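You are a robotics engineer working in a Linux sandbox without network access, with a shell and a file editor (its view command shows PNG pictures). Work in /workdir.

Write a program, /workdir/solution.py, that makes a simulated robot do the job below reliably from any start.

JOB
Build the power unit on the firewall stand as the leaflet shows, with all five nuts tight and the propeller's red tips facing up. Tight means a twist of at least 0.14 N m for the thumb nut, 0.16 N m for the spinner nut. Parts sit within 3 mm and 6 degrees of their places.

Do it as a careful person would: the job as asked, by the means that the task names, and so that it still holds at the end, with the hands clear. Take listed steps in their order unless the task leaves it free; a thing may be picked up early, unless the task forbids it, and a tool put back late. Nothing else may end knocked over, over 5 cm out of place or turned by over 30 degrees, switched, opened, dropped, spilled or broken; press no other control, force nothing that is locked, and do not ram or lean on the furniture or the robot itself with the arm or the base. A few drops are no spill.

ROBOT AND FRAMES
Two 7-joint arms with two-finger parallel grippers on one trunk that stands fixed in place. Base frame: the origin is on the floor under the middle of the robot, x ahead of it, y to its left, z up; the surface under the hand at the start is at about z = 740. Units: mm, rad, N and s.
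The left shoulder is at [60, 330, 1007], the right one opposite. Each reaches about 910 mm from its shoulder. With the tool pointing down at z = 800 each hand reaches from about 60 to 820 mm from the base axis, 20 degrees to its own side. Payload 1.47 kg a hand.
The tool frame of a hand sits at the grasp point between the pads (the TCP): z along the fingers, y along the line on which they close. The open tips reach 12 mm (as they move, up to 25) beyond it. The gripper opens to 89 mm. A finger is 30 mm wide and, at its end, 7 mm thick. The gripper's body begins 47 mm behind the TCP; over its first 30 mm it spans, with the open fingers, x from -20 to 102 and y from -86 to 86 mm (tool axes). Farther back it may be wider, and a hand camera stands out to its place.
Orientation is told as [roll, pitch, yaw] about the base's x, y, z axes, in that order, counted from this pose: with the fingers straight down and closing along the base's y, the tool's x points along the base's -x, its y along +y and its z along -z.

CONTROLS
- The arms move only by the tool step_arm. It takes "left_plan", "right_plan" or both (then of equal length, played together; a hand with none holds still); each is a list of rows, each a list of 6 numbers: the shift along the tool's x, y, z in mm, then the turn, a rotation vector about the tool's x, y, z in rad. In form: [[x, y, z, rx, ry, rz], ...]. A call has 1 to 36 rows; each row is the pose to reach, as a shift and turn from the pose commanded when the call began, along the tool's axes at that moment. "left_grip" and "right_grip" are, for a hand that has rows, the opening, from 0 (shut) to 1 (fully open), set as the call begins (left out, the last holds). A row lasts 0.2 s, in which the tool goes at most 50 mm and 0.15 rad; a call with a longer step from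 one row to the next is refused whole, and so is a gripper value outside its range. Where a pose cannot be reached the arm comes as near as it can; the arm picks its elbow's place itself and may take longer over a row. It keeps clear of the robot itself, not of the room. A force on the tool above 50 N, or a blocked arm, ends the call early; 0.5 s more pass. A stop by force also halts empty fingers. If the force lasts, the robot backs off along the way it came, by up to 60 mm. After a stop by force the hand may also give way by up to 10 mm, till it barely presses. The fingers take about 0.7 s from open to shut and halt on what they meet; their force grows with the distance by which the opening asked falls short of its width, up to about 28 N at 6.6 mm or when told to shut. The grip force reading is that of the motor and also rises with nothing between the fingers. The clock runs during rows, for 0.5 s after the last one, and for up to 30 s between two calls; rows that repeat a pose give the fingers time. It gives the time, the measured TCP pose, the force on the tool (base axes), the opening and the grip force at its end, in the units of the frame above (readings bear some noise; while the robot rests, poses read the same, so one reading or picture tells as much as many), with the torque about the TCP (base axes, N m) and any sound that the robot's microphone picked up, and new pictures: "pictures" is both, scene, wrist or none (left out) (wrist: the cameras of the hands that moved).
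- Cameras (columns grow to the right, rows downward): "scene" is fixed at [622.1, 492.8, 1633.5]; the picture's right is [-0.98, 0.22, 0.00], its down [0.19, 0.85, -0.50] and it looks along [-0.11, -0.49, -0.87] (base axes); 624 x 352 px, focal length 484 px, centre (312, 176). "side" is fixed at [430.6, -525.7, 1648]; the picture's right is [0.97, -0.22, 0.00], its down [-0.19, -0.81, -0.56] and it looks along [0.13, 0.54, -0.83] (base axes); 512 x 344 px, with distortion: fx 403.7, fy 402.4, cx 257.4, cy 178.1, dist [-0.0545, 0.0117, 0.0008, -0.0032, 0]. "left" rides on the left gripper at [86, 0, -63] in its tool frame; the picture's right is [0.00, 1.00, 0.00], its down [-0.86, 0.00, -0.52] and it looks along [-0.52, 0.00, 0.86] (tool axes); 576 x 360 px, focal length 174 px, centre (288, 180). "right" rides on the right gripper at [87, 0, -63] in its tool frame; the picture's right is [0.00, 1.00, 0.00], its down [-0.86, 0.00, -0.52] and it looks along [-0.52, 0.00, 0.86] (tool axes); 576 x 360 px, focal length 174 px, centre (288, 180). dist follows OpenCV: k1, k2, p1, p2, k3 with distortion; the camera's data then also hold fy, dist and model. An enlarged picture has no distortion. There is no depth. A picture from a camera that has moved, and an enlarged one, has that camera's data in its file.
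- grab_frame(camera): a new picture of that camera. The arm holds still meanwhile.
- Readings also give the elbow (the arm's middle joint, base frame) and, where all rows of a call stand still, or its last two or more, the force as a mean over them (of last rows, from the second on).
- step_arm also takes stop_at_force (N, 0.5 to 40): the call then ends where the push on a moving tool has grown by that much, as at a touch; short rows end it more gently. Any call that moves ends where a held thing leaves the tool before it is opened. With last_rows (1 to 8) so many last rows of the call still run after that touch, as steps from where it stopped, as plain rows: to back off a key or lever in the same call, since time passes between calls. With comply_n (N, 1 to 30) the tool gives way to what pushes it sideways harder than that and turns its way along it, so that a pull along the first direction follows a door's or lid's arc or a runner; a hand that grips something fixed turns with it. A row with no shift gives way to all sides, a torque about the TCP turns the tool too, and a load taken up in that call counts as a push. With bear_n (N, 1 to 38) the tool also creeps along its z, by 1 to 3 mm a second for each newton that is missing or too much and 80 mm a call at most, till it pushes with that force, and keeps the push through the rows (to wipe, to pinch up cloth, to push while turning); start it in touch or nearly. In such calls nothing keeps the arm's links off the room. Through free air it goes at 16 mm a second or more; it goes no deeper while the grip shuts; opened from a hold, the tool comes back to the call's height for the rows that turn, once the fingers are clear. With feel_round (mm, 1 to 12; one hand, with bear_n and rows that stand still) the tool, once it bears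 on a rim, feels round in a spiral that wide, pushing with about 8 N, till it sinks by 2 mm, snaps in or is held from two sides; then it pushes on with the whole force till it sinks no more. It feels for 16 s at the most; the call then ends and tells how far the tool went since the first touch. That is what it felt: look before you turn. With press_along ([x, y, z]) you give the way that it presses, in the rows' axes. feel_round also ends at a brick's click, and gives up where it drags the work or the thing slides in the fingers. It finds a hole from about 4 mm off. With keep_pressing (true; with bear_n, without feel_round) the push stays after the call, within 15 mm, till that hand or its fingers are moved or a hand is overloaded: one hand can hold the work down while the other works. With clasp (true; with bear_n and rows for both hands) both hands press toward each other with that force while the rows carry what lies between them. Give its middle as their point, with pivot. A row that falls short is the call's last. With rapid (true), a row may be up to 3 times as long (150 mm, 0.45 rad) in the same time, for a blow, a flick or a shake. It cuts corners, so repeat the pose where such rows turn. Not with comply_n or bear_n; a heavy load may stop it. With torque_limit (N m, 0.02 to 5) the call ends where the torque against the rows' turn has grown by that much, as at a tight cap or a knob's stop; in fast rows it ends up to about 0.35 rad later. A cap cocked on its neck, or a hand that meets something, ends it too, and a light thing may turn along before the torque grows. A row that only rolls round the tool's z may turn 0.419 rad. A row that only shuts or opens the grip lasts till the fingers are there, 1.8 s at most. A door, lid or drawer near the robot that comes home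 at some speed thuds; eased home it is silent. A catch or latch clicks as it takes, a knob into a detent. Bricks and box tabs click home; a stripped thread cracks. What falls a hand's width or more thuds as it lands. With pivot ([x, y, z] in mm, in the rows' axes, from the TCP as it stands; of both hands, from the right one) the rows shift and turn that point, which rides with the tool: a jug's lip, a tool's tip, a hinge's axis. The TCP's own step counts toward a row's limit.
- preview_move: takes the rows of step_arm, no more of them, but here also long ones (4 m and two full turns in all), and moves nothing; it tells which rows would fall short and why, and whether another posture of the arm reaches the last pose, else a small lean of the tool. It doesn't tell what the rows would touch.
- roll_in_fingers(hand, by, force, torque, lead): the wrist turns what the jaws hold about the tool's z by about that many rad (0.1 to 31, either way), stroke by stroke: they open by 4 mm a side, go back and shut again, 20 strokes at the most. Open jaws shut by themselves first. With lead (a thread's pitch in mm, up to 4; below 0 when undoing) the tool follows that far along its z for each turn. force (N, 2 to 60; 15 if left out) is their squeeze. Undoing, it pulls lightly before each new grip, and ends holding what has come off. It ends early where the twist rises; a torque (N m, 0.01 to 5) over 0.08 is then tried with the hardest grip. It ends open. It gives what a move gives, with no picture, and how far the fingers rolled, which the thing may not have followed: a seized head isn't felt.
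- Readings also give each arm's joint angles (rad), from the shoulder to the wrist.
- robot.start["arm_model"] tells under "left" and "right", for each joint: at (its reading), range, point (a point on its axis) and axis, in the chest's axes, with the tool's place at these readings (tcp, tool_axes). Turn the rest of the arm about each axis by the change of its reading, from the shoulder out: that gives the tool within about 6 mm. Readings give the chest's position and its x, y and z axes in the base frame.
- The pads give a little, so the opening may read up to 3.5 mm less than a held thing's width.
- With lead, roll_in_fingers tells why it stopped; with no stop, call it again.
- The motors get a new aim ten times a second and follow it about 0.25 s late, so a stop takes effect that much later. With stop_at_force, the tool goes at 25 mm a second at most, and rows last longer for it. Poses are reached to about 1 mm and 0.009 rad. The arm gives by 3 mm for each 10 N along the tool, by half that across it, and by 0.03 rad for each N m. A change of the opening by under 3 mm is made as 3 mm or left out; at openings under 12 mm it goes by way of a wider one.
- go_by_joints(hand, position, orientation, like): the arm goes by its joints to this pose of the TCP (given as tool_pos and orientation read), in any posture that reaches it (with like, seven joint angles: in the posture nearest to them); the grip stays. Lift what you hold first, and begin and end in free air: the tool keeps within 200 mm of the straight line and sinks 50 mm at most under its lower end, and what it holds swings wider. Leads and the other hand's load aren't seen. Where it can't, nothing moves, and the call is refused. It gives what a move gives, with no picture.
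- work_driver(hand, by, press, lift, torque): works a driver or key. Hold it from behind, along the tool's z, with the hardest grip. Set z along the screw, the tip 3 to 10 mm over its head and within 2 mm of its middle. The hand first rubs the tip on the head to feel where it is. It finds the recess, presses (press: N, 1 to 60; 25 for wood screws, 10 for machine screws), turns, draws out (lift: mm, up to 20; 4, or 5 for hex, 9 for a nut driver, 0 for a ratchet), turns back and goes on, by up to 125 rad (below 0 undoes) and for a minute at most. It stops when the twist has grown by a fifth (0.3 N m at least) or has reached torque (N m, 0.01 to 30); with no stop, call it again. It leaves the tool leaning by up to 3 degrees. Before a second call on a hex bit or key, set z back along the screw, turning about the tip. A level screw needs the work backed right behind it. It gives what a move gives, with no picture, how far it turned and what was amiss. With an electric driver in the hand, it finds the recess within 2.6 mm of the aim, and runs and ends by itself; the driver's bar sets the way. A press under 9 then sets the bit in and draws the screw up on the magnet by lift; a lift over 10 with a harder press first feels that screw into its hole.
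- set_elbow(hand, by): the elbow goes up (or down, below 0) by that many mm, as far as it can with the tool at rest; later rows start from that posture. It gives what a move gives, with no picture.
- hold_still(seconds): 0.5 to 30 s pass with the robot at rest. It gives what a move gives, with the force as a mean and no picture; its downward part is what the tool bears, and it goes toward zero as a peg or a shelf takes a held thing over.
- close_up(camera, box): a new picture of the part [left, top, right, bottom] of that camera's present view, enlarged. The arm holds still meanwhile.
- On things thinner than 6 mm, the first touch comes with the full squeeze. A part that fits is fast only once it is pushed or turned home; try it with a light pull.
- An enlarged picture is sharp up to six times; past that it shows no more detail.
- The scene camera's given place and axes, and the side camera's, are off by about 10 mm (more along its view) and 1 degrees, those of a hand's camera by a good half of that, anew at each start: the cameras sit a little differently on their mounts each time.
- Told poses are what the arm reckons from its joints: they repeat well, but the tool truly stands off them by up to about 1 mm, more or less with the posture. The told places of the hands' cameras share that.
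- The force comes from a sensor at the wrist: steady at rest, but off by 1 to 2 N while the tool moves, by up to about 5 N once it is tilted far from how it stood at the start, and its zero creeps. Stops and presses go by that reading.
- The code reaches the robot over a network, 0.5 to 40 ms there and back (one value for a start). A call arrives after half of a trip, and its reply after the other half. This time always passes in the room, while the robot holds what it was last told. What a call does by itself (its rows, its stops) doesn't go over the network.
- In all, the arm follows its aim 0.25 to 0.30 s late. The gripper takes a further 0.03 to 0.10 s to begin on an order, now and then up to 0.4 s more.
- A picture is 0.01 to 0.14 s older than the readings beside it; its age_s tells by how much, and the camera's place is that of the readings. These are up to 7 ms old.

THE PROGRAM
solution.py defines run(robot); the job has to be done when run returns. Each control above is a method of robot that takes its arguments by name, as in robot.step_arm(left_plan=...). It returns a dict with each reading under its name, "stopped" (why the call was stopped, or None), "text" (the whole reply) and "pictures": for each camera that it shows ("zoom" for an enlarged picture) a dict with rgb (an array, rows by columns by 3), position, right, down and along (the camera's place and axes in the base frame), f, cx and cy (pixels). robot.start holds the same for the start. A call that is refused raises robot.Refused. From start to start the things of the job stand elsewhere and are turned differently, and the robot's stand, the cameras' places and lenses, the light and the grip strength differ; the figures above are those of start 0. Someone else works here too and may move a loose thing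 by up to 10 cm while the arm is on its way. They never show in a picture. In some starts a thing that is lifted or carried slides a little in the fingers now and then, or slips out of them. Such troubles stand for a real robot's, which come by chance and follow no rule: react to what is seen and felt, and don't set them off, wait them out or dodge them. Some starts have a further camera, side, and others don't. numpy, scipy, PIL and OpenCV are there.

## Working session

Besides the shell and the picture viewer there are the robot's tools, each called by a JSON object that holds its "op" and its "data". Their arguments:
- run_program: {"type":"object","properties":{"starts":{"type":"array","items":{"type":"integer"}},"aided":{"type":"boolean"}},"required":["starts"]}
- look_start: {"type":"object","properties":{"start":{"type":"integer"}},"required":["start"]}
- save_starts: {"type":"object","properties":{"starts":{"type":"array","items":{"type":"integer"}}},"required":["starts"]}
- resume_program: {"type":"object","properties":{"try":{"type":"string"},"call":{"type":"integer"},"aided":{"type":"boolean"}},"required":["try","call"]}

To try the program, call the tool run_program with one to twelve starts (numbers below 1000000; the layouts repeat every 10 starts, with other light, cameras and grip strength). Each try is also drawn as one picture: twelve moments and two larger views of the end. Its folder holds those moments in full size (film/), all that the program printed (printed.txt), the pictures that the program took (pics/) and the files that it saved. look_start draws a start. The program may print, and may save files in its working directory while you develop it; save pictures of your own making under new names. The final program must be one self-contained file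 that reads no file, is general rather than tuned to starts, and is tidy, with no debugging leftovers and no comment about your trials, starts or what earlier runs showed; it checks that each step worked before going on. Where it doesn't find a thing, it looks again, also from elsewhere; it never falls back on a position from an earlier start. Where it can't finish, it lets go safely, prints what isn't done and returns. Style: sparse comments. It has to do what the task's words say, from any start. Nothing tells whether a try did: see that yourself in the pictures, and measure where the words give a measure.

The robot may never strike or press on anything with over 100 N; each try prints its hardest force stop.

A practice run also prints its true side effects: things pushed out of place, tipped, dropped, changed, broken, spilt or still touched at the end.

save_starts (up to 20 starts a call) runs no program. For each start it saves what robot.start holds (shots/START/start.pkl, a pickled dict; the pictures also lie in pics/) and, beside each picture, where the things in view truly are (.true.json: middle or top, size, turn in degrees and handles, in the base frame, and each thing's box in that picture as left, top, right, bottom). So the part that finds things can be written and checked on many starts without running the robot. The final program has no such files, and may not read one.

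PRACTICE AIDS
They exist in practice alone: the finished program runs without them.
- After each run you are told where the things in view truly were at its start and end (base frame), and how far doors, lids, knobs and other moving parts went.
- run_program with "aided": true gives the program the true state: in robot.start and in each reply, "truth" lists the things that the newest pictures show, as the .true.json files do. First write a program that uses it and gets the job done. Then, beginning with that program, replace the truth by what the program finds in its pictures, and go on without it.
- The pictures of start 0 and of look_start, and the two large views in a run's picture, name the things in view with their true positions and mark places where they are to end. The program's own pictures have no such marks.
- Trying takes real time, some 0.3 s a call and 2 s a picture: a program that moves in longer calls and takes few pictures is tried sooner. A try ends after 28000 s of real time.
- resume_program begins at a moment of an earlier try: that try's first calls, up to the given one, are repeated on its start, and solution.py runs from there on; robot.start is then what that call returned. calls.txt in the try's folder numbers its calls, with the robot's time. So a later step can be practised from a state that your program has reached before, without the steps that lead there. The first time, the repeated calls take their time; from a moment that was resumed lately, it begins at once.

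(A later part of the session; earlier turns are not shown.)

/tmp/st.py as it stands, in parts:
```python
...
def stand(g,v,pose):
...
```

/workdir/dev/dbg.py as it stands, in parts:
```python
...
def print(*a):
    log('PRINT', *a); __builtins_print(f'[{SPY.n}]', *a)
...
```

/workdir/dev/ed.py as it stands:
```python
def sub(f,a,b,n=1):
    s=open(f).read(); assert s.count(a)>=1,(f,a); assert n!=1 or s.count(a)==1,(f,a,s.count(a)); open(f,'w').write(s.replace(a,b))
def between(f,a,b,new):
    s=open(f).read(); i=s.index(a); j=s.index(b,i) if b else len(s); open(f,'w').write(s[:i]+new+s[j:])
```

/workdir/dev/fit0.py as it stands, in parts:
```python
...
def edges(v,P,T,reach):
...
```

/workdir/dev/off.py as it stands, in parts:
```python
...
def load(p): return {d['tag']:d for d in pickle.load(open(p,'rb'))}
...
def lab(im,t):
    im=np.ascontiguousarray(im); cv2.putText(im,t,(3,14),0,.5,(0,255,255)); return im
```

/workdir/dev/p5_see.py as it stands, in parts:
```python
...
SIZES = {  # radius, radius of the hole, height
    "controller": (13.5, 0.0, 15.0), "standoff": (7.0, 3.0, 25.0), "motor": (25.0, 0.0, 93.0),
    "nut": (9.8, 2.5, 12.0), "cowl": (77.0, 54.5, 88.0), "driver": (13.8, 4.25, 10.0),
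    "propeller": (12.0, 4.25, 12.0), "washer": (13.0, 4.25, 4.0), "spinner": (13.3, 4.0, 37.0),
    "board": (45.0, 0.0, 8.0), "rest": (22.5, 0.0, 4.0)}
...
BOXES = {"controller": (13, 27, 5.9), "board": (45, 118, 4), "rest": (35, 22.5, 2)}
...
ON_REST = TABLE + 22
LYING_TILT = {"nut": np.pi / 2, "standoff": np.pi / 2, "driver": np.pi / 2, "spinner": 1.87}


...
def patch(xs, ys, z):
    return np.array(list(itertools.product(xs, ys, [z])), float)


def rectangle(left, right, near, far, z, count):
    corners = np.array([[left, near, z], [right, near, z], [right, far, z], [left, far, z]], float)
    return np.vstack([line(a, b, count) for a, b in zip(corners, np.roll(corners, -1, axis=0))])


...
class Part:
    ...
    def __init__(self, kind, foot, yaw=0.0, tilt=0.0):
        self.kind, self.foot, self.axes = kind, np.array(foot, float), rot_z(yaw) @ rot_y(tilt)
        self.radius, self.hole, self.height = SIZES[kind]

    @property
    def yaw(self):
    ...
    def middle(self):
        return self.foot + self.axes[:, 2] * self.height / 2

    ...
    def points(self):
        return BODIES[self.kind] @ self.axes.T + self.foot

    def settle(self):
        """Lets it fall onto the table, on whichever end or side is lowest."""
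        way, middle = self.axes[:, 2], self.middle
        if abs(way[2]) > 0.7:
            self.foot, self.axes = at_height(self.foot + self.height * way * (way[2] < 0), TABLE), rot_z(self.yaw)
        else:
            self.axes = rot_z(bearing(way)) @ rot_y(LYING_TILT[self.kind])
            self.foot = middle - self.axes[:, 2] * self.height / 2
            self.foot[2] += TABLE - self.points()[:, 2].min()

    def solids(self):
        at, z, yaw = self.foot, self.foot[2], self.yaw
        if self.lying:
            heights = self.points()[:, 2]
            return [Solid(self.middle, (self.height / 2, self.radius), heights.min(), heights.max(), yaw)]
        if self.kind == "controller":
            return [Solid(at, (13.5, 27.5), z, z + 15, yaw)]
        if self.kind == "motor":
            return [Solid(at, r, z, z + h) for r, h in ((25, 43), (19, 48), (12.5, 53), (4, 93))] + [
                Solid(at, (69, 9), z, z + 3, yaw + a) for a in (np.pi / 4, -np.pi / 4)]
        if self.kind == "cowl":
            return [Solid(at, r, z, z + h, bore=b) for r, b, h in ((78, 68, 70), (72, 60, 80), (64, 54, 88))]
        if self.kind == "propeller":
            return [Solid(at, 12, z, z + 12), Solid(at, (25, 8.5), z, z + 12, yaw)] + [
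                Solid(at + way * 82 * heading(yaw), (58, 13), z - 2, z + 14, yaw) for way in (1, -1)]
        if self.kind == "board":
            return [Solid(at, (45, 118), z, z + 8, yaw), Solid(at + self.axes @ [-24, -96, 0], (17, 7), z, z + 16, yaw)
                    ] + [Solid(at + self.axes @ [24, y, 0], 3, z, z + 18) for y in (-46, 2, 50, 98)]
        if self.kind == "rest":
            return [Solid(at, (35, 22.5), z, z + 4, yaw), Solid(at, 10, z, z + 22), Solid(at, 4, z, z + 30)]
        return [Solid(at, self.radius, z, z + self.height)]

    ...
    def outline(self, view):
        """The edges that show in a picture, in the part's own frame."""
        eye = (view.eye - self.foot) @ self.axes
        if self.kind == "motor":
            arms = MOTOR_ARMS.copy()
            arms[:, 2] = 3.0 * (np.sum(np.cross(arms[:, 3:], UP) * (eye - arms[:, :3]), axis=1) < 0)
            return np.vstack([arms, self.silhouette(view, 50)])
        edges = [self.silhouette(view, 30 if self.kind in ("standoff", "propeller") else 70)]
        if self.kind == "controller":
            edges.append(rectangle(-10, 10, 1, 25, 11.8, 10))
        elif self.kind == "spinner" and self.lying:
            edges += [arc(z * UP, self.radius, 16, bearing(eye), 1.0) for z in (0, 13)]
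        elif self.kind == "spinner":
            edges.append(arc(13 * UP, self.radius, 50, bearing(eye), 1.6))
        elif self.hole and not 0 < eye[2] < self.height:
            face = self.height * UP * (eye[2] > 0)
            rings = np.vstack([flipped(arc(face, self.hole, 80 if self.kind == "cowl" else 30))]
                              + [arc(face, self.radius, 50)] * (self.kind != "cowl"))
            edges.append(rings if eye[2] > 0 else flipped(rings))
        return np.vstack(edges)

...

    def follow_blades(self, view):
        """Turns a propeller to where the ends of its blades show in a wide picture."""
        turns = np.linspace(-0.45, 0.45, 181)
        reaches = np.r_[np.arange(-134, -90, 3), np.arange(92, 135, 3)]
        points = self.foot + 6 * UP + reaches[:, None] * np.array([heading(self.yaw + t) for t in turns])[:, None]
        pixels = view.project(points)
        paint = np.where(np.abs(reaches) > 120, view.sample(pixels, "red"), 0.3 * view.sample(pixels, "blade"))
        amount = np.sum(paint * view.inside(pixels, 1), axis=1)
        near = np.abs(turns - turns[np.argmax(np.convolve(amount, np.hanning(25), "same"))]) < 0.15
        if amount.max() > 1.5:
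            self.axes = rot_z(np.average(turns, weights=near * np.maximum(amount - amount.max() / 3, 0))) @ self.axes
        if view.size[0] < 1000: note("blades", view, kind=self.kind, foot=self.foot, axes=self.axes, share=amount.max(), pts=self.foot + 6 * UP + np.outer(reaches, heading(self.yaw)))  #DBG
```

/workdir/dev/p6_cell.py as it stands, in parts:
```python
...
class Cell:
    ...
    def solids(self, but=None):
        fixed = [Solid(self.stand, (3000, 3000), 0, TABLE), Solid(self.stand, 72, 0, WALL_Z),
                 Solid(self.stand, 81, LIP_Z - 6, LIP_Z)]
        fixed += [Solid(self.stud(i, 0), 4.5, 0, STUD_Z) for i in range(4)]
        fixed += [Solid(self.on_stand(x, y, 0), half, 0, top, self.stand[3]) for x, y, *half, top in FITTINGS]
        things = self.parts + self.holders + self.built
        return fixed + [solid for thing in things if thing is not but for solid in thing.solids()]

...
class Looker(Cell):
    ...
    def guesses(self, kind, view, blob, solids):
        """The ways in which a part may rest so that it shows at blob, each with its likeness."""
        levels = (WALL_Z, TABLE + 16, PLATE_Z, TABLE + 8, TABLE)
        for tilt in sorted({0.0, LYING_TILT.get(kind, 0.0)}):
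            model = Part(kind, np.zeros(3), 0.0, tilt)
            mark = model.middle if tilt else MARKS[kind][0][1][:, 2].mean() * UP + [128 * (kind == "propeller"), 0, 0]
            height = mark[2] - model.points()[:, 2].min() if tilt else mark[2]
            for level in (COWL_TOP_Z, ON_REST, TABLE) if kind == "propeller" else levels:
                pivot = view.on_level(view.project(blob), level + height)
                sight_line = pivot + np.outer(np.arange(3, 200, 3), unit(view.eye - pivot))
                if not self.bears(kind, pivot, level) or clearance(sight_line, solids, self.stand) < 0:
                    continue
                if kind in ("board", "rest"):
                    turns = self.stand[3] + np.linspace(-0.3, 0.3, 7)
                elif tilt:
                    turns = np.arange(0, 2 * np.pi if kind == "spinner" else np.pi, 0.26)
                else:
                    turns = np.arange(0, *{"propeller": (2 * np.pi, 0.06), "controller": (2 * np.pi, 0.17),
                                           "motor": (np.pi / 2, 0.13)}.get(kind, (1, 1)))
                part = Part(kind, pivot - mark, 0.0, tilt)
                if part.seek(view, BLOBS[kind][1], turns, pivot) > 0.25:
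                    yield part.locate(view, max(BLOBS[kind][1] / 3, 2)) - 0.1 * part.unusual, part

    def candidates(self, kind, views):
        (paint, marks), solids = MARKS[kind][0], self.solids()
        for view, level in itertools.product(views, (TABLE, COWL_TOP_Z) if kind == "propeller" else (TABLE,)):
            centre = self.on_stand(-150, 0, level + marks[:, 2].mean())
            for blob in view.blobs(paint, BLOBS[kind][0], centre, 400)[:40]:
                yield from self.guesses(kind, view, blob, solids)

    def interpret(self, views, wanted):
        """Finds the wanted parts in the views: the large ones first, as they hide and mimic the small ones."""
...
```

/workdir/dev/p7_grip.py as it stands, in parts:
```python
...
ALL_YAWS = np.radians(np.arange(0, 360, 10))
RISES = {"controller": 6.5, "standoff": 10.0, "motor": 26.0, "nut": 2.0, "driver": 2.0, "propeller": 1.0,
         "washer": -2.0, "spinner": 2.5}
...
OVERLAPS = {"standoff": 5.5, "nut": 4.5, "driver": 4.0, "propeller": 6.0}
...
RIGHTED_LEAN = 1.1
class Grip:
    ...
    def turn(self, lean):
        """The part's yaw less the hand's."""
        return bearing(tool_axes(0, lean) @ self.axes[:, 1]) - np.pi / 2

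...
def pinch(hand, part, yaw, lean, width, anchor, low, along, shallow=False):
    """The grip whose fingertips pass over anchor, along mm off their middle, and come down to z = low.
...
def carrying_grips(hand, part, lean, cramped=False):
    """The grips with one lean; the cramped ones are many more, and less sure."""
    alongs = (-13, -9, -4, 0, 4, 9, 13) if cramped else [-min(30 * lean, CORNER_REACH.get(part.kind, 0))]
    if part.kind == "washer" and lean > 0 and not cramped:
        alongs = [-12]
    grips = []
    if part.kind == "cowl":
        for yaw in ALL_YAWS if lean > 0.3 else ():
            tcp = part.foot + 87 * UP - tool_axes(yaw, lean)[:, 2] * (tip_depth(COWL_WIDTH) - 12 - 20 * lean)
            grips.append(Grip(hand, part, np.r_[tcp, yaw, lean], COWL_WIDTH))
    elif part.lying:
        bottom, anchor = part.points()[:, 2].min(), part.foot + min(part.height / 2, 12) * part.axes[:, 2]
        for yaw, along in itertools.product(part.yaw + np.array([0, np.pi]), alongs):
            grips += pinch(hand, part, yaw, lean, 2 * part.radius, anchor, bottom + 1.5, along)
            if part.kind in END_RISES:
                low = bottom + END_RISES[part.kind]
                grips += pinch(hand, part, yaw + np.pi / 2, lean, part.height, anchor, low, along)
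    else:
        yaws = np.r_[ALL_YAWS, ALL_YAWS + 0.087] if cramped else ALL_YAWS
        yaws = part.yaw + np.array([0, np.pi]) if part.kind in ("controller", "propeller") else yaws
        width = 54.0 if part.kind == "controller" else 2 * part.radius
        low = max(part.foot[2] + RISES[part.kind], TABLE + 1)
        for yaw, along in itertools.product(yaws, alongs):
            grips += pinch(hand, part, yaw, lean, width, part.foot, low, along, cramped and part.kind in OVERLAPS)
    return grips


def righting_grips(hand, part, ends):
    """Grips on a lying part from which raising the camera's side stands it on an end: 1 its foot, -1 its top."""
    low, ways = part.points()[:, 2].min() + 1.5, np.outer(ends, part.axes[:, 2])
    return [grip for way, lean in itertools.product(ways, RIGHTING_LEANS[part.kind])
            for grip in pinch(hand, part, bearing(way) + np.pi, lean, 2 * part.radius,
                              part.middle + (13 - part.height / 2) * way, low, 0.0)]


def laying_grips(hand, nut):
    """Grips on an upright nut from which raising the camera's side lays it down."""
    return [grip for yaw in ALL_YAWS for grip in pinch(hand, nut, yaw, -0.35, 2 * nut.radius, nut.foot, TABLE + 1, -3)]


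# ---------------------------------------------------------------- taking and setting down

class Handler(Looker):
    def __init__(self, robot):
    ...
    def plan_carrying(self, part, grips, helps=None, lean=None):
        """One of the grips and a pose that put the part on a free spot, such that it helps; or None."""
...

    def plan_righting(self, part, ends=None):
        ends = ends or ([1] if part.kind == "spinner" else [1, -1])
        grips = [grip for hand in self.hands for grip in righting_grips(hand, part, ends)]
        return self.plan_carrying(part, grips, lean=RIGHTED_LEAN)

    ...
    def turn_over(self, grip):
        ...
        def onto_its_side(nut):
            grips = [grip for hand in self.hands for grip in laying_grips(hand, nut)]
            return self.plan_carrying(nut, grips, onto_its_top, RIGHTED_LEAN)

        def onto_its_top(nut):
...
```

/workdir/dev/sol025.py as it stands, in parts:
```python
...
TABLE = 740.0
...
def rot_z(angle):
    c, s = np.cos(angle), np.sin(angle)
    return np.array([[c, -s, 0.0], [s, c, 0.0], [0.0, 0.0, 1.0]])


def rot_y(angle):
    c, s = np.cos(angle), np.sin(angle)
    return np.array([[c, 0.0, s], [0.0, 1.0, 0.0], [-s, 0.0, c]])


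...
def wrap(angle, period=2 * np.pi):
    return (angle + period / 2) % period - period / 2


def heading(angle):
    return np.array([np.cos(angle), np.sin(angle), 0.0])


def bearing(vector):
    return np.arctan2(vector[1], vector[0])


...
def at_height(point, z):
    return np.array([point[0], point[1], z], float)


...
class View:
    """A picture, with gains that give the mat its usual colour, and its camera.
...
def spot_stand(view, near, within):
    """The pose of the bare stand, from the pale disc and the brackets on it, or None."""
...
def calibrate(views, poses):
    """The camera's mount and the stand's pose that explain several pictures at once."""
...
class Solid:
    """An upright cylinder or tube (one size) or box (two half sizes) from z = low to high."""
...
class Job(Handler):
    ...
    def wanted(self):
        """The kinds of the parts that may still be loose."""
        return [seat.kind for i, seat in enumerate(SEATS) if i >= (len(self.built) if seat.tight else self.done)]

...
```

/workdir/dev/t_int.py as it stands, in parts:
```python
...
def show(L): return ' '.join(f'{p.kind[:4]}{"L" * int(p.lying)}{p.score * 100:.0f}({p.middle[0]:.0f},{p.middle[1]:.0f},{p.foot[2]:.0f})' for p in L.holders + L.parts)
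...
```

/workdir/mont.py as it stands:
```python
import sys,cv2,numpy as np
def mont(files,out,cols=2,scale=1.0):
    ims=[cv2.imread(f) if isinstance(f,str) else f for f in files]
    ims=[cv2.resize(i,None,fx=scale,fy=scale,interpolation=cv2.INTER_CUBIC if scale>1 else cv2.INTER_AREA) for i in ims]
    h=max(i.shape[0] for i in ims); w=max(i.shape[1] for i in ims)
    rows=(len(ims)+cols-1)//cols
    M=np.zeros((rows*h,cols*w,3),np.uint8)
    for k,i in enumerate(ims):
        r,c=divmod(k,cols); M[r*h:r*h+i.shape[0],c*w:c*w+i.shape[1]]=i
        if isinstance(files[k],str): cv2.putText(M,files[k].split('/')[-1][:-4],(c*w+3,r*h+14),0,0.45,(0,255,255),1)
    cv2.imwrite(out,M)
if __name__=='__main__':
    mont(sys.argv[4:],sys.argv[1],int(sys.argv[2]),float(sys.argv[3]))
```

```bash
cd /workdir/dev; cat p4_world.py; cat t_int.py; cat dbg.py | head -90; cat ed.py
```

```text
# ---------------------------------------------------------------- keeping clear

class Solid:
    """An upright cylinder or tube (one size) or box (two half sizes) from z = low to high."""

    def __init__(self, centre, size, low, high, yaw=0.0, bore=-np.inf):
        self.centre, self.size, self.yaw = np.array(centre[:2], float), np.atleast_1d(size), yaw
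        self.low, self.high, self.bore = low, high, bore
        self.radius = np.linalg.norm(self.size)

    def distance(self, points):
        flat = points[:, :2] - self.centre
        if len(self.size) == 1:
            out = np.hypot(flat[:, 0], flat[:, 1])
            side = np.maximum(out - self.radius, self.bore - out)
        else:
            over = np.abs(flat @ rot_z(self.yaw)[:2, :2]) - self.size
            side = np.hypot(*np.maximum(over, 0).T) + np.minimum(over.max(axis=1), 0)
        level = np.maximum(self.low - points[:, 2], points[:, 2] - self.high)
        return np.hypot(np.maximum(side, 0), np.maximum(level, 0)) + np.minimum(np.maximum(side, level), 0)

    def points(self):
        if len(self.size) == 1:
            flat = arc(np.zeros(3), self.radius, int(self.radius / 2) + 6)[:, :3]
        else:
            flat = shell([0, 0, 0], [0, 0, 0.1], self.size, self.size, 12) @ rot_z(self.yaw).T
        return np.vstack([flat + [*self.centre, z] for z in (self.low, (self.low + self.high) / 2, self.high)])


def shell(start, end, near, far, step):
    """Points on a tapering bar from start to end; near and far are its half sizes at the two ends."""
    start, end = np.array(start, float), np.array(end, float)
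    way = unit(end - start)
    first = unit(np.cross([0, 1, 0], way)) if abs(way[0]) > 0.1 else np.array([1.0, 0, 0])
    second = np.cross(way, first)
    count = int(np.linalg.norm(end - start) / step) + 2
    points = []
    for i, t in enumerate(np.linspace(0, 1, count)):
        a, b = (1 - t) * np.array(near) + t * np.array(far)
        u, v = np.meshgrid(np.linspace(-a, a, int(2 * a / step) + 2), np.linspace(-b, b, int(2 * b / step) + 2))
        keep = (np.abs(u) == a) | (np.abs(v) == b) | (i in (0, count - 1))
        points.append(start + t * (end - start) + u[keep, None] * first + v[keep, None] * second)
    return np.vstack(points)


HAND_BODY = np.vstack([
    shell([3.5, 0, -47], [0.5, 0, -85], (24.5, 50), (27.5, 50), 7),
    shell([0, 0, -85], [0, 0, -115], (27, 50), (30, 48), 8),
    shell([0, 0, -115], [0, 0, -185], (30, 48), (37, 42), 16),
    shell([0, 0, -185], [0, 0, -290], (42, 42), (48, 48), 24),
    shell([-44, 0, -78], [-44, 0, -120], (12, 17), (12, 17), 8),
    shell([86, 0, -63], [99, 0, -86], (18, 20), (20, 20), 8),
    shell([86, 0, -84], [37, 0, -125], (7, 7), (7, 7), 14)])
FINGER_SHAPES = {}


def hand_shape(opening):
    """Points on the hand in its tool frame."""
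    opening = 2 * int(round(opening / 2))
    if opening not in FINGER_SHAPES:
        y, tip = opening / 2, tip_depth(opening)
        elbow = [0, 44 + 0.38 * opening, -40 - 0.0033 * opening ** 2]
        finger = np.vstack([
            shell([0, y + 3.7, tip], [0, y + 3.7, tip - 40], (15.3, 3.7), (15.3, 3.7), 4),
            shell([0, y + 10.5, tip - 7], [0, y + 10.5, tip - 48], (12, 3.5), (14, 3.5), 5),
            shell([0, y + 7, tip - 48], [0, 20, -50], (14, 7), (14, 7), 7),
            shell([0, y + 9, tip - 46], elbow, (7, 7), (7, 8), 5),
            shell(elbow, [0, 40, -85], (7, 8), (7, 8), 6)])
        FINGER_SHAPES[opening] = np.vstack([finger, finger * [1, -1, 1], HAND_BODY])
    return FINGER_SHAPES[opening]


def clearance(points, solids, easel):
    """The least distance of points from the solids and the easel, up to 30 mm."""
    local = (points - easel[:3]) @ rot_z(easel[3])
    ahead = 135 - local[:, 0] + np.maximum(local[:, 2] - 812, 0) * 0.6
    board = np.max([0.86 * ahead, np.abs(local[:, 1]) - 222, 798 - local[:, 2]], axis=0)
    least = min(30.0, board.min())
    low, high = points.min(axis=0), points.max(axis=0)
    for solid in solids:
        beside = np.maximum(low[:2] - solid.centre, solid.centre - high[:2]).max()
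        if solid.high + least > low[2] and beside < solid.radius + least:
            least = min(least, solid.distance(points[points[:, 2] < solid.high + least]).min())
    return least
from off import *
import time
def surveys(run):
    out=[]
    for d in notes(run):
        if d['tag']=='pano':
            if not out or d['n']-out[-1][-1]['n']>12 or len(out[-1])==14 or d['wanted']!=out[-1][-1]['wanted']: out.append([])
            out[-1].append(d)
    return out
def looker(S):
    L=Looker.__new__(Looker); L.stand=S[-1]['stand']; L.built=[Part(k,f,y) for k,f,y in S[-1]['built']]
    for d in S:
        d['v'].remount(d['mount']); d['v'].eye=d['v'].eye+L.stand[:3]-d['stand'][:3]
    return L
def show(L): return ' '.join(f'{p.kind[:4]}{"L" * int(p.lying)}{p.score * 100:.0f}({p.middle[0]:.0f},{p.middle[1]:.0f},{p.foot[2]:.0f})' for p in L.holders + L.parts)
if __name__=='__main__':
  for run in sys.argv[2:]:
    run=os.path.basename(run)
    for S in surveys(run)[:int(sys.argv[1])]:
        S=S[:int(os.environ.get("NV",6))]; L=looker(S); t=time.time(); L.interpret([d['v'] for d in S],S[0]['wanted'])
        print(run,S[-1]['n'],len(L.parts),'of',len(S[0]['wanted']),show(L),round(time.time()-t),flush=True)
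import pickle as _pk, time as _tm, traceback as _tb
np.set_printoptions(precision=2, suppress=True, linewidth=170)
NOTES = []
_T0 = _tm.time()
PARTNAMES = ('speed controller', 'standoff', 'outrunner motor', 'round cowl', 'propeller driver', 'wooden propeller', 'propeller washer', 'thumb nut', 'spinner nut')
class Spy:
    def __init__(s, robot):
        s.r = robot; s.start = robot.start; s.Refused = robot.Refused; s.n = 0; s.t = robot.start.get('time_s', 0); s.truth = None; s.calls = []; s.seen = {}
        global SPY; SPY = s
    def __getattr__(s, name):
        def call(**k):
            r = getattr(s.r, name)(**k); s.n += 1; s.t = r.get('time_s', s.t)
            if r.get('truth'):
                s.truth = r['truth']
                for t in things():
                    if t['name'] not in PARTNAMES:
                        old = s.seen.setdefault(t['name'], [])
                        if not any(np.abs(np.subtract(t['centre'], c)).max() < 2.5 for c in old):
                            if old and min(apart(t['centre'], c) for c in old) < 40: say('MOVED', t['name'], t['centre'], old)
                            old.append(t['centre'])
            if 'sound' in r.get('text', ''): say('SOUND', [l for l in r['text'].split('\n') if 'sound' in l])
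            s.calls.append((name, {a: (b if not a.endswith('plan') else (len(b), np.round(b[-1], 3))) for a, b in k.items()}, {a: b for a, b in r.items() if a not in ('pictures', 'truth')}))
            return r
        return call
def note(tag, view, **k):
    NOTES.append(dict(tag=tag, n=SPY.n, png=cv2.imencode('.png', view.rgb)[1], f=view.f, gains=view.gains, cx=view.centre[0] + .5, cy=view.centre[1] + .5, position=view.told_eye,
                      right=view.told_axes[:, 0], down=view.told_axes[:, 1], along=view.told_axes[:, 2],
                      mount=np.r_[view.told_axes.T @ (view.eye - view.told_eye), rotvec(view.told_axes.T @ view.axes)], **k))
LOG = []
def log(*a):
    LOG.append(f'[{SPY.n} {SPY.t:.0f}s] ' + ' '.join(str(round(float(x), 2) if isinstance(x, (float, np.floating)) else x) for x in a))
    if QUIET == 0: __builtins_print(LOG[-1])
say = log
QUIET = 1
__builtins_print = print
def print(*a):
    log('PRINT', *a); __builtins_print(f'[{SPY.n}]', *a)
def flush():
    say('real', _tm.time() - _T0)
    _pk.dump(NOTES, open('notes.pkl', 'wb')); _pk.dump(SPY.calls, open('calls.pkl', 'wb')); open('log.txt', 'w').write('\n'.join(LOG) + '\n')
def things():
    T = SPY.truth or []
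    return T['things'] if isinstance(T, dict) else T
def true_near(part):
    T = [q for q in true_parts(things()) if q.kind == part.kind]
    return min(T, key=lambda q: np.linalg.norm(q.middle - part.middle)) if T else None
def true_error(part):
    q = true_near(part)
    return '' if q is None else f'ERR {np.round(part.middle - q.middle, 1)} t{q.true_tilt}' + (f' y{np.degrees(wrap(part.yaw - q.yaw, SYMMETRY[part.kind])):.0f}' if part.kind in SYMMETRY else '')
def true_pose(part):
    q = true_near(part)
    return '' if q is None else f'{q.middle} y{np.degrees(q.yaw):.0f}'
def report_survey(job, wanted):
    say('survey', len(job.parts), 'of', len(wanted), ' '.join(f'{p.kind[:4]}{"L" * int(p.lying)}{p.score * 100:.0f}({p.middle[0]:.0f},{p.middle[1]:.0f},{p.foot[2]:.0f})' for p in job.holders + job.parts))
def true_parts(things):
    K = {'speed controller': 'controller', 'standoff': 'standoff', 'outrunner motor': 'motor', 'round cowl': 'cowl', 'propeller driver': 'driver', 'wooden propeller': 'propeller',
         'propeller washer': 'washer', 'thumb nut': 'nut', 'spinner nut': 'spinner', 'peg board': 'board'}
    out = []
    for t in things:
        k = K.get(t['name'])
        if k is None or any(p.kind == k and apart(p.middle, t['centre']) < 3 for p in out): continue
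        lying = t['tilt'] > 45
        yaw = np.radians(t['yaw'] + {'propeller': 90, 'board': 90, 'controller': -90}.get(k, 0))
        p = Part(k, at_height(t['centre'], t['foot_top_z'][0]), yaw, np.radians(t['tilt']) * lying); out.append(p); p.true_tilt = t['tilt']
        if lying or t['tilt'] > 1: p.foot = np.array(t['centre']) - p.axes[:, 2] * p.height / 2
    return out
UNDO = False
def note_tight(job, hand, turns, axis):
    nut = job.built[-1]
    hand.look(nut.middle, 50); say("tight after", turns, axis - nut.foot, true_pose(nut))
def probe(job, hand, sweep, axis, seat):
    nut = job.built[-1]
    note("nut", hand.look(nut.middle, 50)); say("snug", true_pose(nut), true_pose(Part('propeller', nut.foot)) if nut.kind == 'spinner' else '')
    if not UNDO: return
    P = [lifted(p, axis) for p in sweep[:15]]
    hand.play(P[2::2] + P[-1:], loaded=True); hand.play(P[-1:] * 2, loaded=True); zero = hand.reading("ft_torque")[2]
    hand.grip(0.0); T = []
    fine = [q for a, b in zip(P[::-1], P[-2::-1]) for q in ((a + b) / 2, b)]
    for q in fine:
        hand.play([q] * 2, loaded=True); T.append(zero - hand.reading("ft_torque")[2])
    job.unclasp(hand); hand.look(nut.middle, 50); say("undo", np.array(T), true_pose(nut))
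    job.tighten(hand, sweep, axis, seat.tight)
    hand.look(nut.middle, 50); say("again", true_pose(nut), true_pose(Part('propeller', nut.foot)) if nut.kind == 'spinner' else '')
def sub(f,a,b,n=1):
    s=open(f).read(); assert s.count(a)>=1,(f,a); assert n!=1 or s.count(a)==1,(f,a,s.count(a)); open(f,'w').write(s.replace(a,b))
def between(f,a,b,new):
    s=open(f).read(); i=s.index(a); j=s.index(b,i) if b else len(s); open(f,'w').write(s[:i]+new+s[j:])
```

```bash
cd /workdir/runs; grep -H "slipped" 01*/log.txt | cut -c1-120; for r in 020_start104 025_start116 025_start118; do echo $r; cat $r/printed.txt; done; grep -B6 -A3 "spinner nut: it slipped" 01[6-9]*/log.txt | cut -c1-230 | head -70
```

```text
011_start41/log.txt:[142 180s] PRINT controller: the part slipped
011_start41/log.txt:[192 240s] PRINT controller: the part slipped
012_start57/log.txt:[835 1572s] PRINT propeller: the part slipped
017_start72/log.txt:[105 125s] PRINT standoff on stud 1: the part slipped
019_start89/log.txt:[287 380s] PRINT again washer: it slipped out of the fingers
020_start104
spinner nut: it slipped out of the fingers
spinner nut: it slipped out of the fingers
The power unit is built and all five nuts are tight.
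025_start116
spinner nut: it slipped out of the fingers
spinner nut: it slipped out of the fingers
The power unit is built and all five nuts are tight.
025_start118
thumb nut on stud 1: it did not catch the thread, and has been turned over
thumb nut on stud 2: it did not catch the thread, and has been turned over
spinner nut: it slipped out of the fingers
spinner nut: it slipped out of the fingers
The power unit is built and all five nuts are tight.
```

```bash
cd /workdir/dev; cat > t_sp.py <<'E'
from off import *
def singles(run):
    P=sorted((int(os.path.basename(f).split('_')[0]),f) for f in glob.glob(f'../runs/{run}/pics/*.png'))
    ns={n for n,_ in P}
    out=[]
    for n,f in P:
        j=json.load(open(f[:-4]+'.json')) if os.path.exists(f[:-4]+'.json') else {}
        if 'zoom' in f and not any(all(m+k in ns for k in range(4)) for m in range(n-3,n+1)): out.append((n,f))
    return out
if __name__=='__main__':
    ims=[]
    for run in sys.argv[2:]:
        S=singles(run)[-int(sys.argv[1]):]
        ims+=[lab(cv2.resize(cv2.imread(f),None,fx=.6,fy=.6,interpolation=cv2.INTER_AREA),f'{run[-3:]} {n}') for n,f in S]
    mont(ims,'/workdir/dev/msp.png',5)
E
python3 t_sp.py 10 020_start104 025_start116 025_start118
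```

```text
(no output)
```

View /workdir/dev/msp.png

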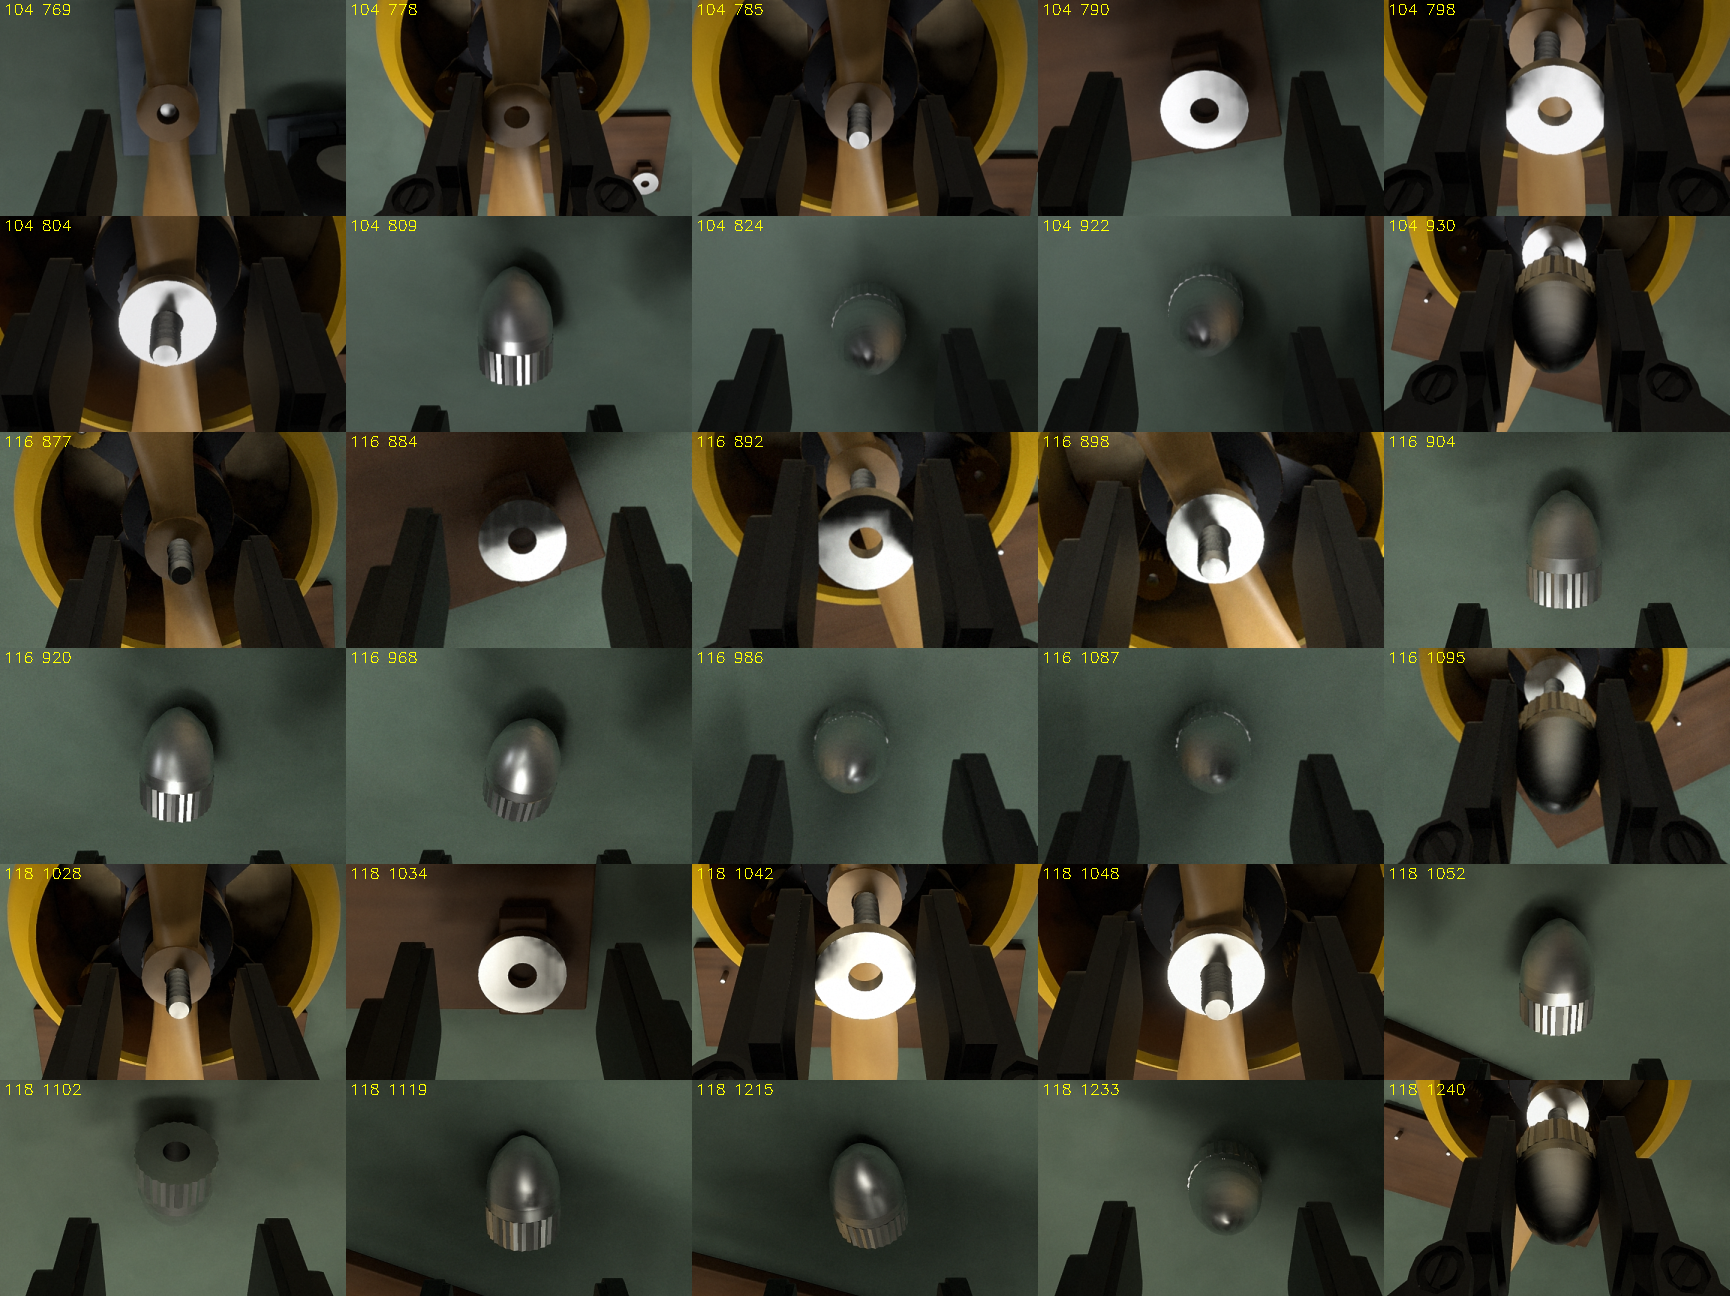

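```bash
cd /workdir/dev; cat > e1.py <<'E'
from ed import *
f='p5_see.py'
sub(f,'''LYING_TILT = {"nut": np.pi / 2, "standoff": np.pi / 2, "driver": np.pi / 2, "spinner": 1.87}
''','''LYING_TILTS = {"nut": [np.pi / 2], "standoff": [np.pi / 2], "driver": [np.pi / 2], "spinner": [1.87],
               "controller": [np.pi / 2, -np.pi / 2, np.pi]}
''')
sub(f,'''        self.radius, self.hole, self.height = SIZES[kind]
''','''        self.radius, self.hole, self.height = SIZES[kind]
        self.width = 2 * (BOXES[kind][1] if kind in BOXES else self.radius)
''')
between(f,'''        way, middle = self.axes[:, 2], self.middle
''','''    def solids(self):''','''        way, middle = self.axes[:, 2], self.middle
        if self.kind == "controller":
            roll = np.arctan2(way @ heading(self.yaw), way[2])
            self.axes = rot_z(self.yaw) @ rot_y(roll - wrap(roll, np.pi / 2))
        elif abs(way[2]) < 0.7:
            self.axes = rot_z(bearing(way)) @ rot_y(LYING_TILTS[self.kind][0])
        else:
            self.foot, self.axes = at_height(self.foot + self.height * way * (way[2] < 0), TABLE), rot_z(self.yaw)
            return
        self.foot = middle - self.axes[:, 2] * self.height / 2
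        self.foot[2] += TABLE - self.points()[:, 2].min()

''')
sub(f,'''            heights = self.points()[:, 2]
            return [Solid(self.middle, (self.height / 2, self.radius), heights.min(), heights.max(), yaw)]
''','''            length = self.height / 2 if self.tilt < 2.5 else self.radius
            return [Solid(self.middle, (length, self.width / 2), self.points()[:, 2].min(), self.top, yaw)]
''')
sub(f,'''        if self.kind == "controller":
            edges.append(rectangle(-10, 10, 1, 25, 11.8, 10))
''','''        if self.kind == "controller" and not self.lying:
            edges.append(rectangle(-10, 10, 1, 25, 11.8, 10))
''')
sub(f,'''        elif self.kind == "spinner" and self.lying:
            flutes''','''        elif self.kind == "controller" and self.tilt > 2.5:
            marks = [("blue", patch((-9, 0, 9), range(-24, 25, 6), 0))]
        elif self.kind == "controller" and self.lying:
            upper = np.sign(self.axes[2, 0])
            marks = [("blue", np.vstack([patch([13 * upper], range(-24, 25, 4), z) for z in (2, 5, 8)])),
                     ("steel", patch([10.5 * upper], range(-18, -2, 2), 13))]
        elif self.kind == "spinner" and self.lying:
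            flutes''')
sub(f,'''    def follow_blades(self, view):
        """Turns a propeller to where the ends of its blades show in a wide picture."""
        turns = np.linspace(-0.45, 0.45, 181)
''','''    def follow_blades(self, view, within=0.45):
        """Turns a propeller to where the ends of its blades show in a wide picture."""
        turns = np.arange(-within, within, 0.005)
''')
f='p6_cell.py'
sub(f,'''sorted({0.0, LYING_TILT.get(kind, 0.0)})''','''[0.0] + LYING_TILTS.get(kind, [])''')
sub(f,'''                elif tilt:
''','''                elif tilt and kind != "controller":
''')
f='p7_grip.py'
sub(f,'''lean, 2 * part.radius, anchor, bottom + 1.5, along)''','''lean, part.width, anchor, bottom + 1.5, along)''')
sub(f,'''        width = 54.0 if part.kind == "controller" else 2 * part.radius
        low = max(part.foot[2] + RISES[part.kind], TABLE + 1)
        for yaw, along in itertools.product(yaws, alongs):
            grips += pinch(hand, part, yaw, lean, width, part.foot, low, along, cramped and part.kind in OVERLAPS)
''','''        low, shallow = max(part.foot[2] + RISES[part.kind], TABLE + 1), cramped and part.kind in OVERLAPS
        for yaw, along in itertools.product(yaws, alongs):
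            grips += pinch(hand, part, yaw, lean, part.width, part.foot, low, along, shallow)
''')
sub(f,'''bearing(way) + np.pi, lean, 2 * part.radius,''','''bearing(way) + np.pi, lean, part.width,''')
between(f,'def laying_grips','''

# ---------------------------------------------------------------- taking''','''def rolling_grips(hand, part):
    """Grips from which raising the camera's side rolls the controller or an upright nut over by a quarter turn."""
    yaws = part.yaw + np.array([0, np.pi]) if part.kind == "controller" else ALL_YAWS
    low = part.points()[:, 2].min() + 1
    return [grip for yaw, lean in itertools.product(yaws, (-0.35, -0.15) if part.kind == "controller" else (-0.35,))
            for grip in pinch(hand, part, yaw, lean, part.width, part.middle, low, -3)]
''')
sub(f,'''    def plan_righting(self, part, ends=None):
        ends =''','''    def plan_rolling(self, part, helps):
        grips = [grip for hand in self.hands for grip in rolling_grips(hand, part)]
        return self.plan_carrying(part, grips, helps, RIGHTED_LEAN)

    def plan_righting(self, part, ends=None):
        if part.kind == "controller":
            tilt = part.tilt
            return self.plan_rolling(part, lambda rolled: rolled.tilt < tilt - 1)
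        ends =''')
sub(f,'''            grips = [grip for hand in self.hands for grip in laying_grips(hand, nut)]
            return self.plan_carrying(nut, grips, onto_its_top, RIGHTED_LEAN)
''','''            return self.plan_rolling(nut, onto_its_top)
''')
E
python3 e1.py; grep -n "LYING_TILT\b\|laying_grips" *.py | grep -v "^sol\|^e1" | head
grep -h "\] held " ../runs/01[6-9]*/log.txt ../runs/02*/log.txt | python3 -c "
import sys,re,collections,numpy as np
D=collections.defaultdict(list)
for l in sys.stdin:
    m=re.match(r'.*held (\w+) \[.*?\] ([\d.]+) ([\d.]+)',l); D[m[1]].append(float(m[3]))
for k,v in D.items(): print(k,len(v),np.sort(v)[:8],np.median(v))"
cat > t_114b.py <<'E'
from off import *
from t_int import show
import time
def pic(run,n):
    f=glob.glob(f'../runs/{run}/pics/{n:03d}_*.png')[0]
    j=json.load(open(f[:-4]+'.json')); j['rgb']=cv2.imread(f)[...,::-1]; return j
def gains(run,h):
    j=json.load(open(f'../runs/{run}/pics/000_{h}.json')); j['rgb']=cv2.imread(f'../runs/{run}/pics/000_{h}.png')[...,::-1]; return View(j,np.zeros(6)).gains
def pano(run,first):
    T=[pic(run,n) for n in range(first,first+4)]
    return dict(T[0],rgb=np.vstack([np.hstack([T[0]['rgb'],T[1]['rgb']]),np.hstack([T[2]['rgb'],T[3]['rgb']])]))
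def calib(run,ns,h,guess):
    V=[View(pic(run,n),np.zeros(6),gains(run,h)) for n in ns]
    P=[spot_stand(v,np.array(guess),40) for v in V]
    return calibrate([v for v,p in zip(V,P) if p is not None],[p for p in P if p is not None])
if __name__=='__main__':
    run='025_start114'
    C={'left':calib(run,(7,10,14,17,21,24),'left',[690,-50,796]),'right':calib(run,(31,34,38,41,45,48),'right',[690,-50,796])}
    print(C); pickle.dump(C,open('c114.pkl','wb'))
    for firsts in ((52,59,65,74,81,87),(109,115,121,130,137,143),(109,115,121,130,137,143,150,156,162,169,177,184,190,196)):
        L=Job.__new__(Job); L.stand=C['right'][1]; L.built=[]; V=[]
        for f in firsts:
            p=pano(run,f); h='left' if p['position'][1]>L.stand[1] else 'right'
            v=View(p,C[h][0],gains(run,h)); v.eye=v.eye+L.stand[:3]-C[h][1][:3]; V.append(v)
        t=time.time(); L.interpret(V,L.wanted()); print(len(L.parts),show(L),time.time()-t)
        print('   ',' '.join(f'{s*100:.0f}({p.middle[0]:.0f},{p.middle[1]:.0f},y{np.degrees(p.yaw):.0f},t{np.degrees(p.tilt):.0f},{p.axes[2,0]:.0f})' for s,p in sorted(L.candidates('controller',V),key=lambda g:-g[0])[:16]))
E
OMP_NUM_THREADS=1 python3 t_114b.py
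```

```text
t_rand.py:33:            p=Part(k,at(x,y),U(0,6.28),LYING_TILT[k]*lying if lying else 0); p.foot[2]+=TABLE-p.points()[:,2].min()
controller 20 [0.64 0.69 0.7  0.7  0.71 0.72 0.74 0.78] 0.8
standoff 68 [0.64 0.67 0.68 0.68 0.69 0.69 0.7  0.7 ] 0.77
motor 20 [0.49 0.53 0.53 0.55 0.56 0.56 0.56 0.56] 0.595
nut 65 [0.41 0.46 0.46 0.49 0.49 0.51 0.52 0.53] 0.64
cowl 18 [0.38 0.38 0.4  0.42 0.44 0.45 0.46 0.46] 0.48
driver 15 [0.63 0.71 0.71 0.74 0.76 0.77 0.79 0.8 ] 0.8
propeller 21 [0.7  0.74 0.74 0.75 0.75 0.75 0.78 0.79] 0.8
washer 21 [0.55 0.68 0.68 0.69 0.73 0.74 0.75 0.76] 0.78
spinner 15 [0.58 0.62 0.62 0.63 0.64 0.67 0.68 0.69] 0.69
{'left': (array([-0.69,  2.88,  3.92, -0.  ,  0.  , -0.  ]), array([689.98, -50.51,   0.  ,  -0.  ]), np.float64(0.8807912545549194)), 'right': (array([ 5.5 ,  4.82, -1.2 ,  0.01, -0.  , -0.  ]), array([688.64, -49.78,   0.  ,   0.  ]), np.float64(0.9232333502796136))}
15 boar89(527,-78,740) rest76(553,-338,740) cont89(471,192,740) prop87(553,-338,762) moto74(667,-215,740) cowl70(653,169,740) nut96(540,228,740) nut95(418,-23,740) wash94(505,-173,756) stan93(581,58,740) stan93(500,-12,748) nut92(506,-116,748) nut91(762,-226,740) stan91(755,53,740) stan89(805,-131,740) driv89(445,36,740) spinL75(420,-146,758) 27.799350261688232
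    56(473,184,y1,t90,1) 50(480,195,y-176,t90,-1) 45(481,195,y-1,t90,1) 41(468,187,y-20,t90,-1)
15 boar90(528,-77,740) rest77(553,-338,740) prop88(553,-338,762) moto74(667,-215,740) cowl71(653,169,740) contL68(395,160,753) nut96(540,228,740) nut95(418,-22,740) wash94(505,-174,756) stan93(581,58,740) nut93(506,-117,748) stan93(499,-12,748) stan92(755,53,740) nut91(762,-226,740) stan89(805,-132,740) driv88(445,36,740) spinL70(421,-147,758) 25.951006174087524
    29(393,120,y-169,t90,1) 27(388,139,y7,t90,-1)
15 boar90(528,-77,740) rest78(552,-338,740) prop89(554,-338,762) moto78(667,-216,740) cowl74(656,170,740) contL71(395,161,753) wash96(505,-174,756) nut96(540,228,740) nut95(418,-22,740) nut93(506,-117,748) stan93(581,58,740) stan93(499,-12,748) nut92(762,-226,740) stan92(755,53,740) driv91(445,36,740) stan90(805,-131,740) spinL79(421,-147,758) 73.37801218032837
    29(393,120,y-169,t90,1) 27(388,139,y7,t90,-1)
```

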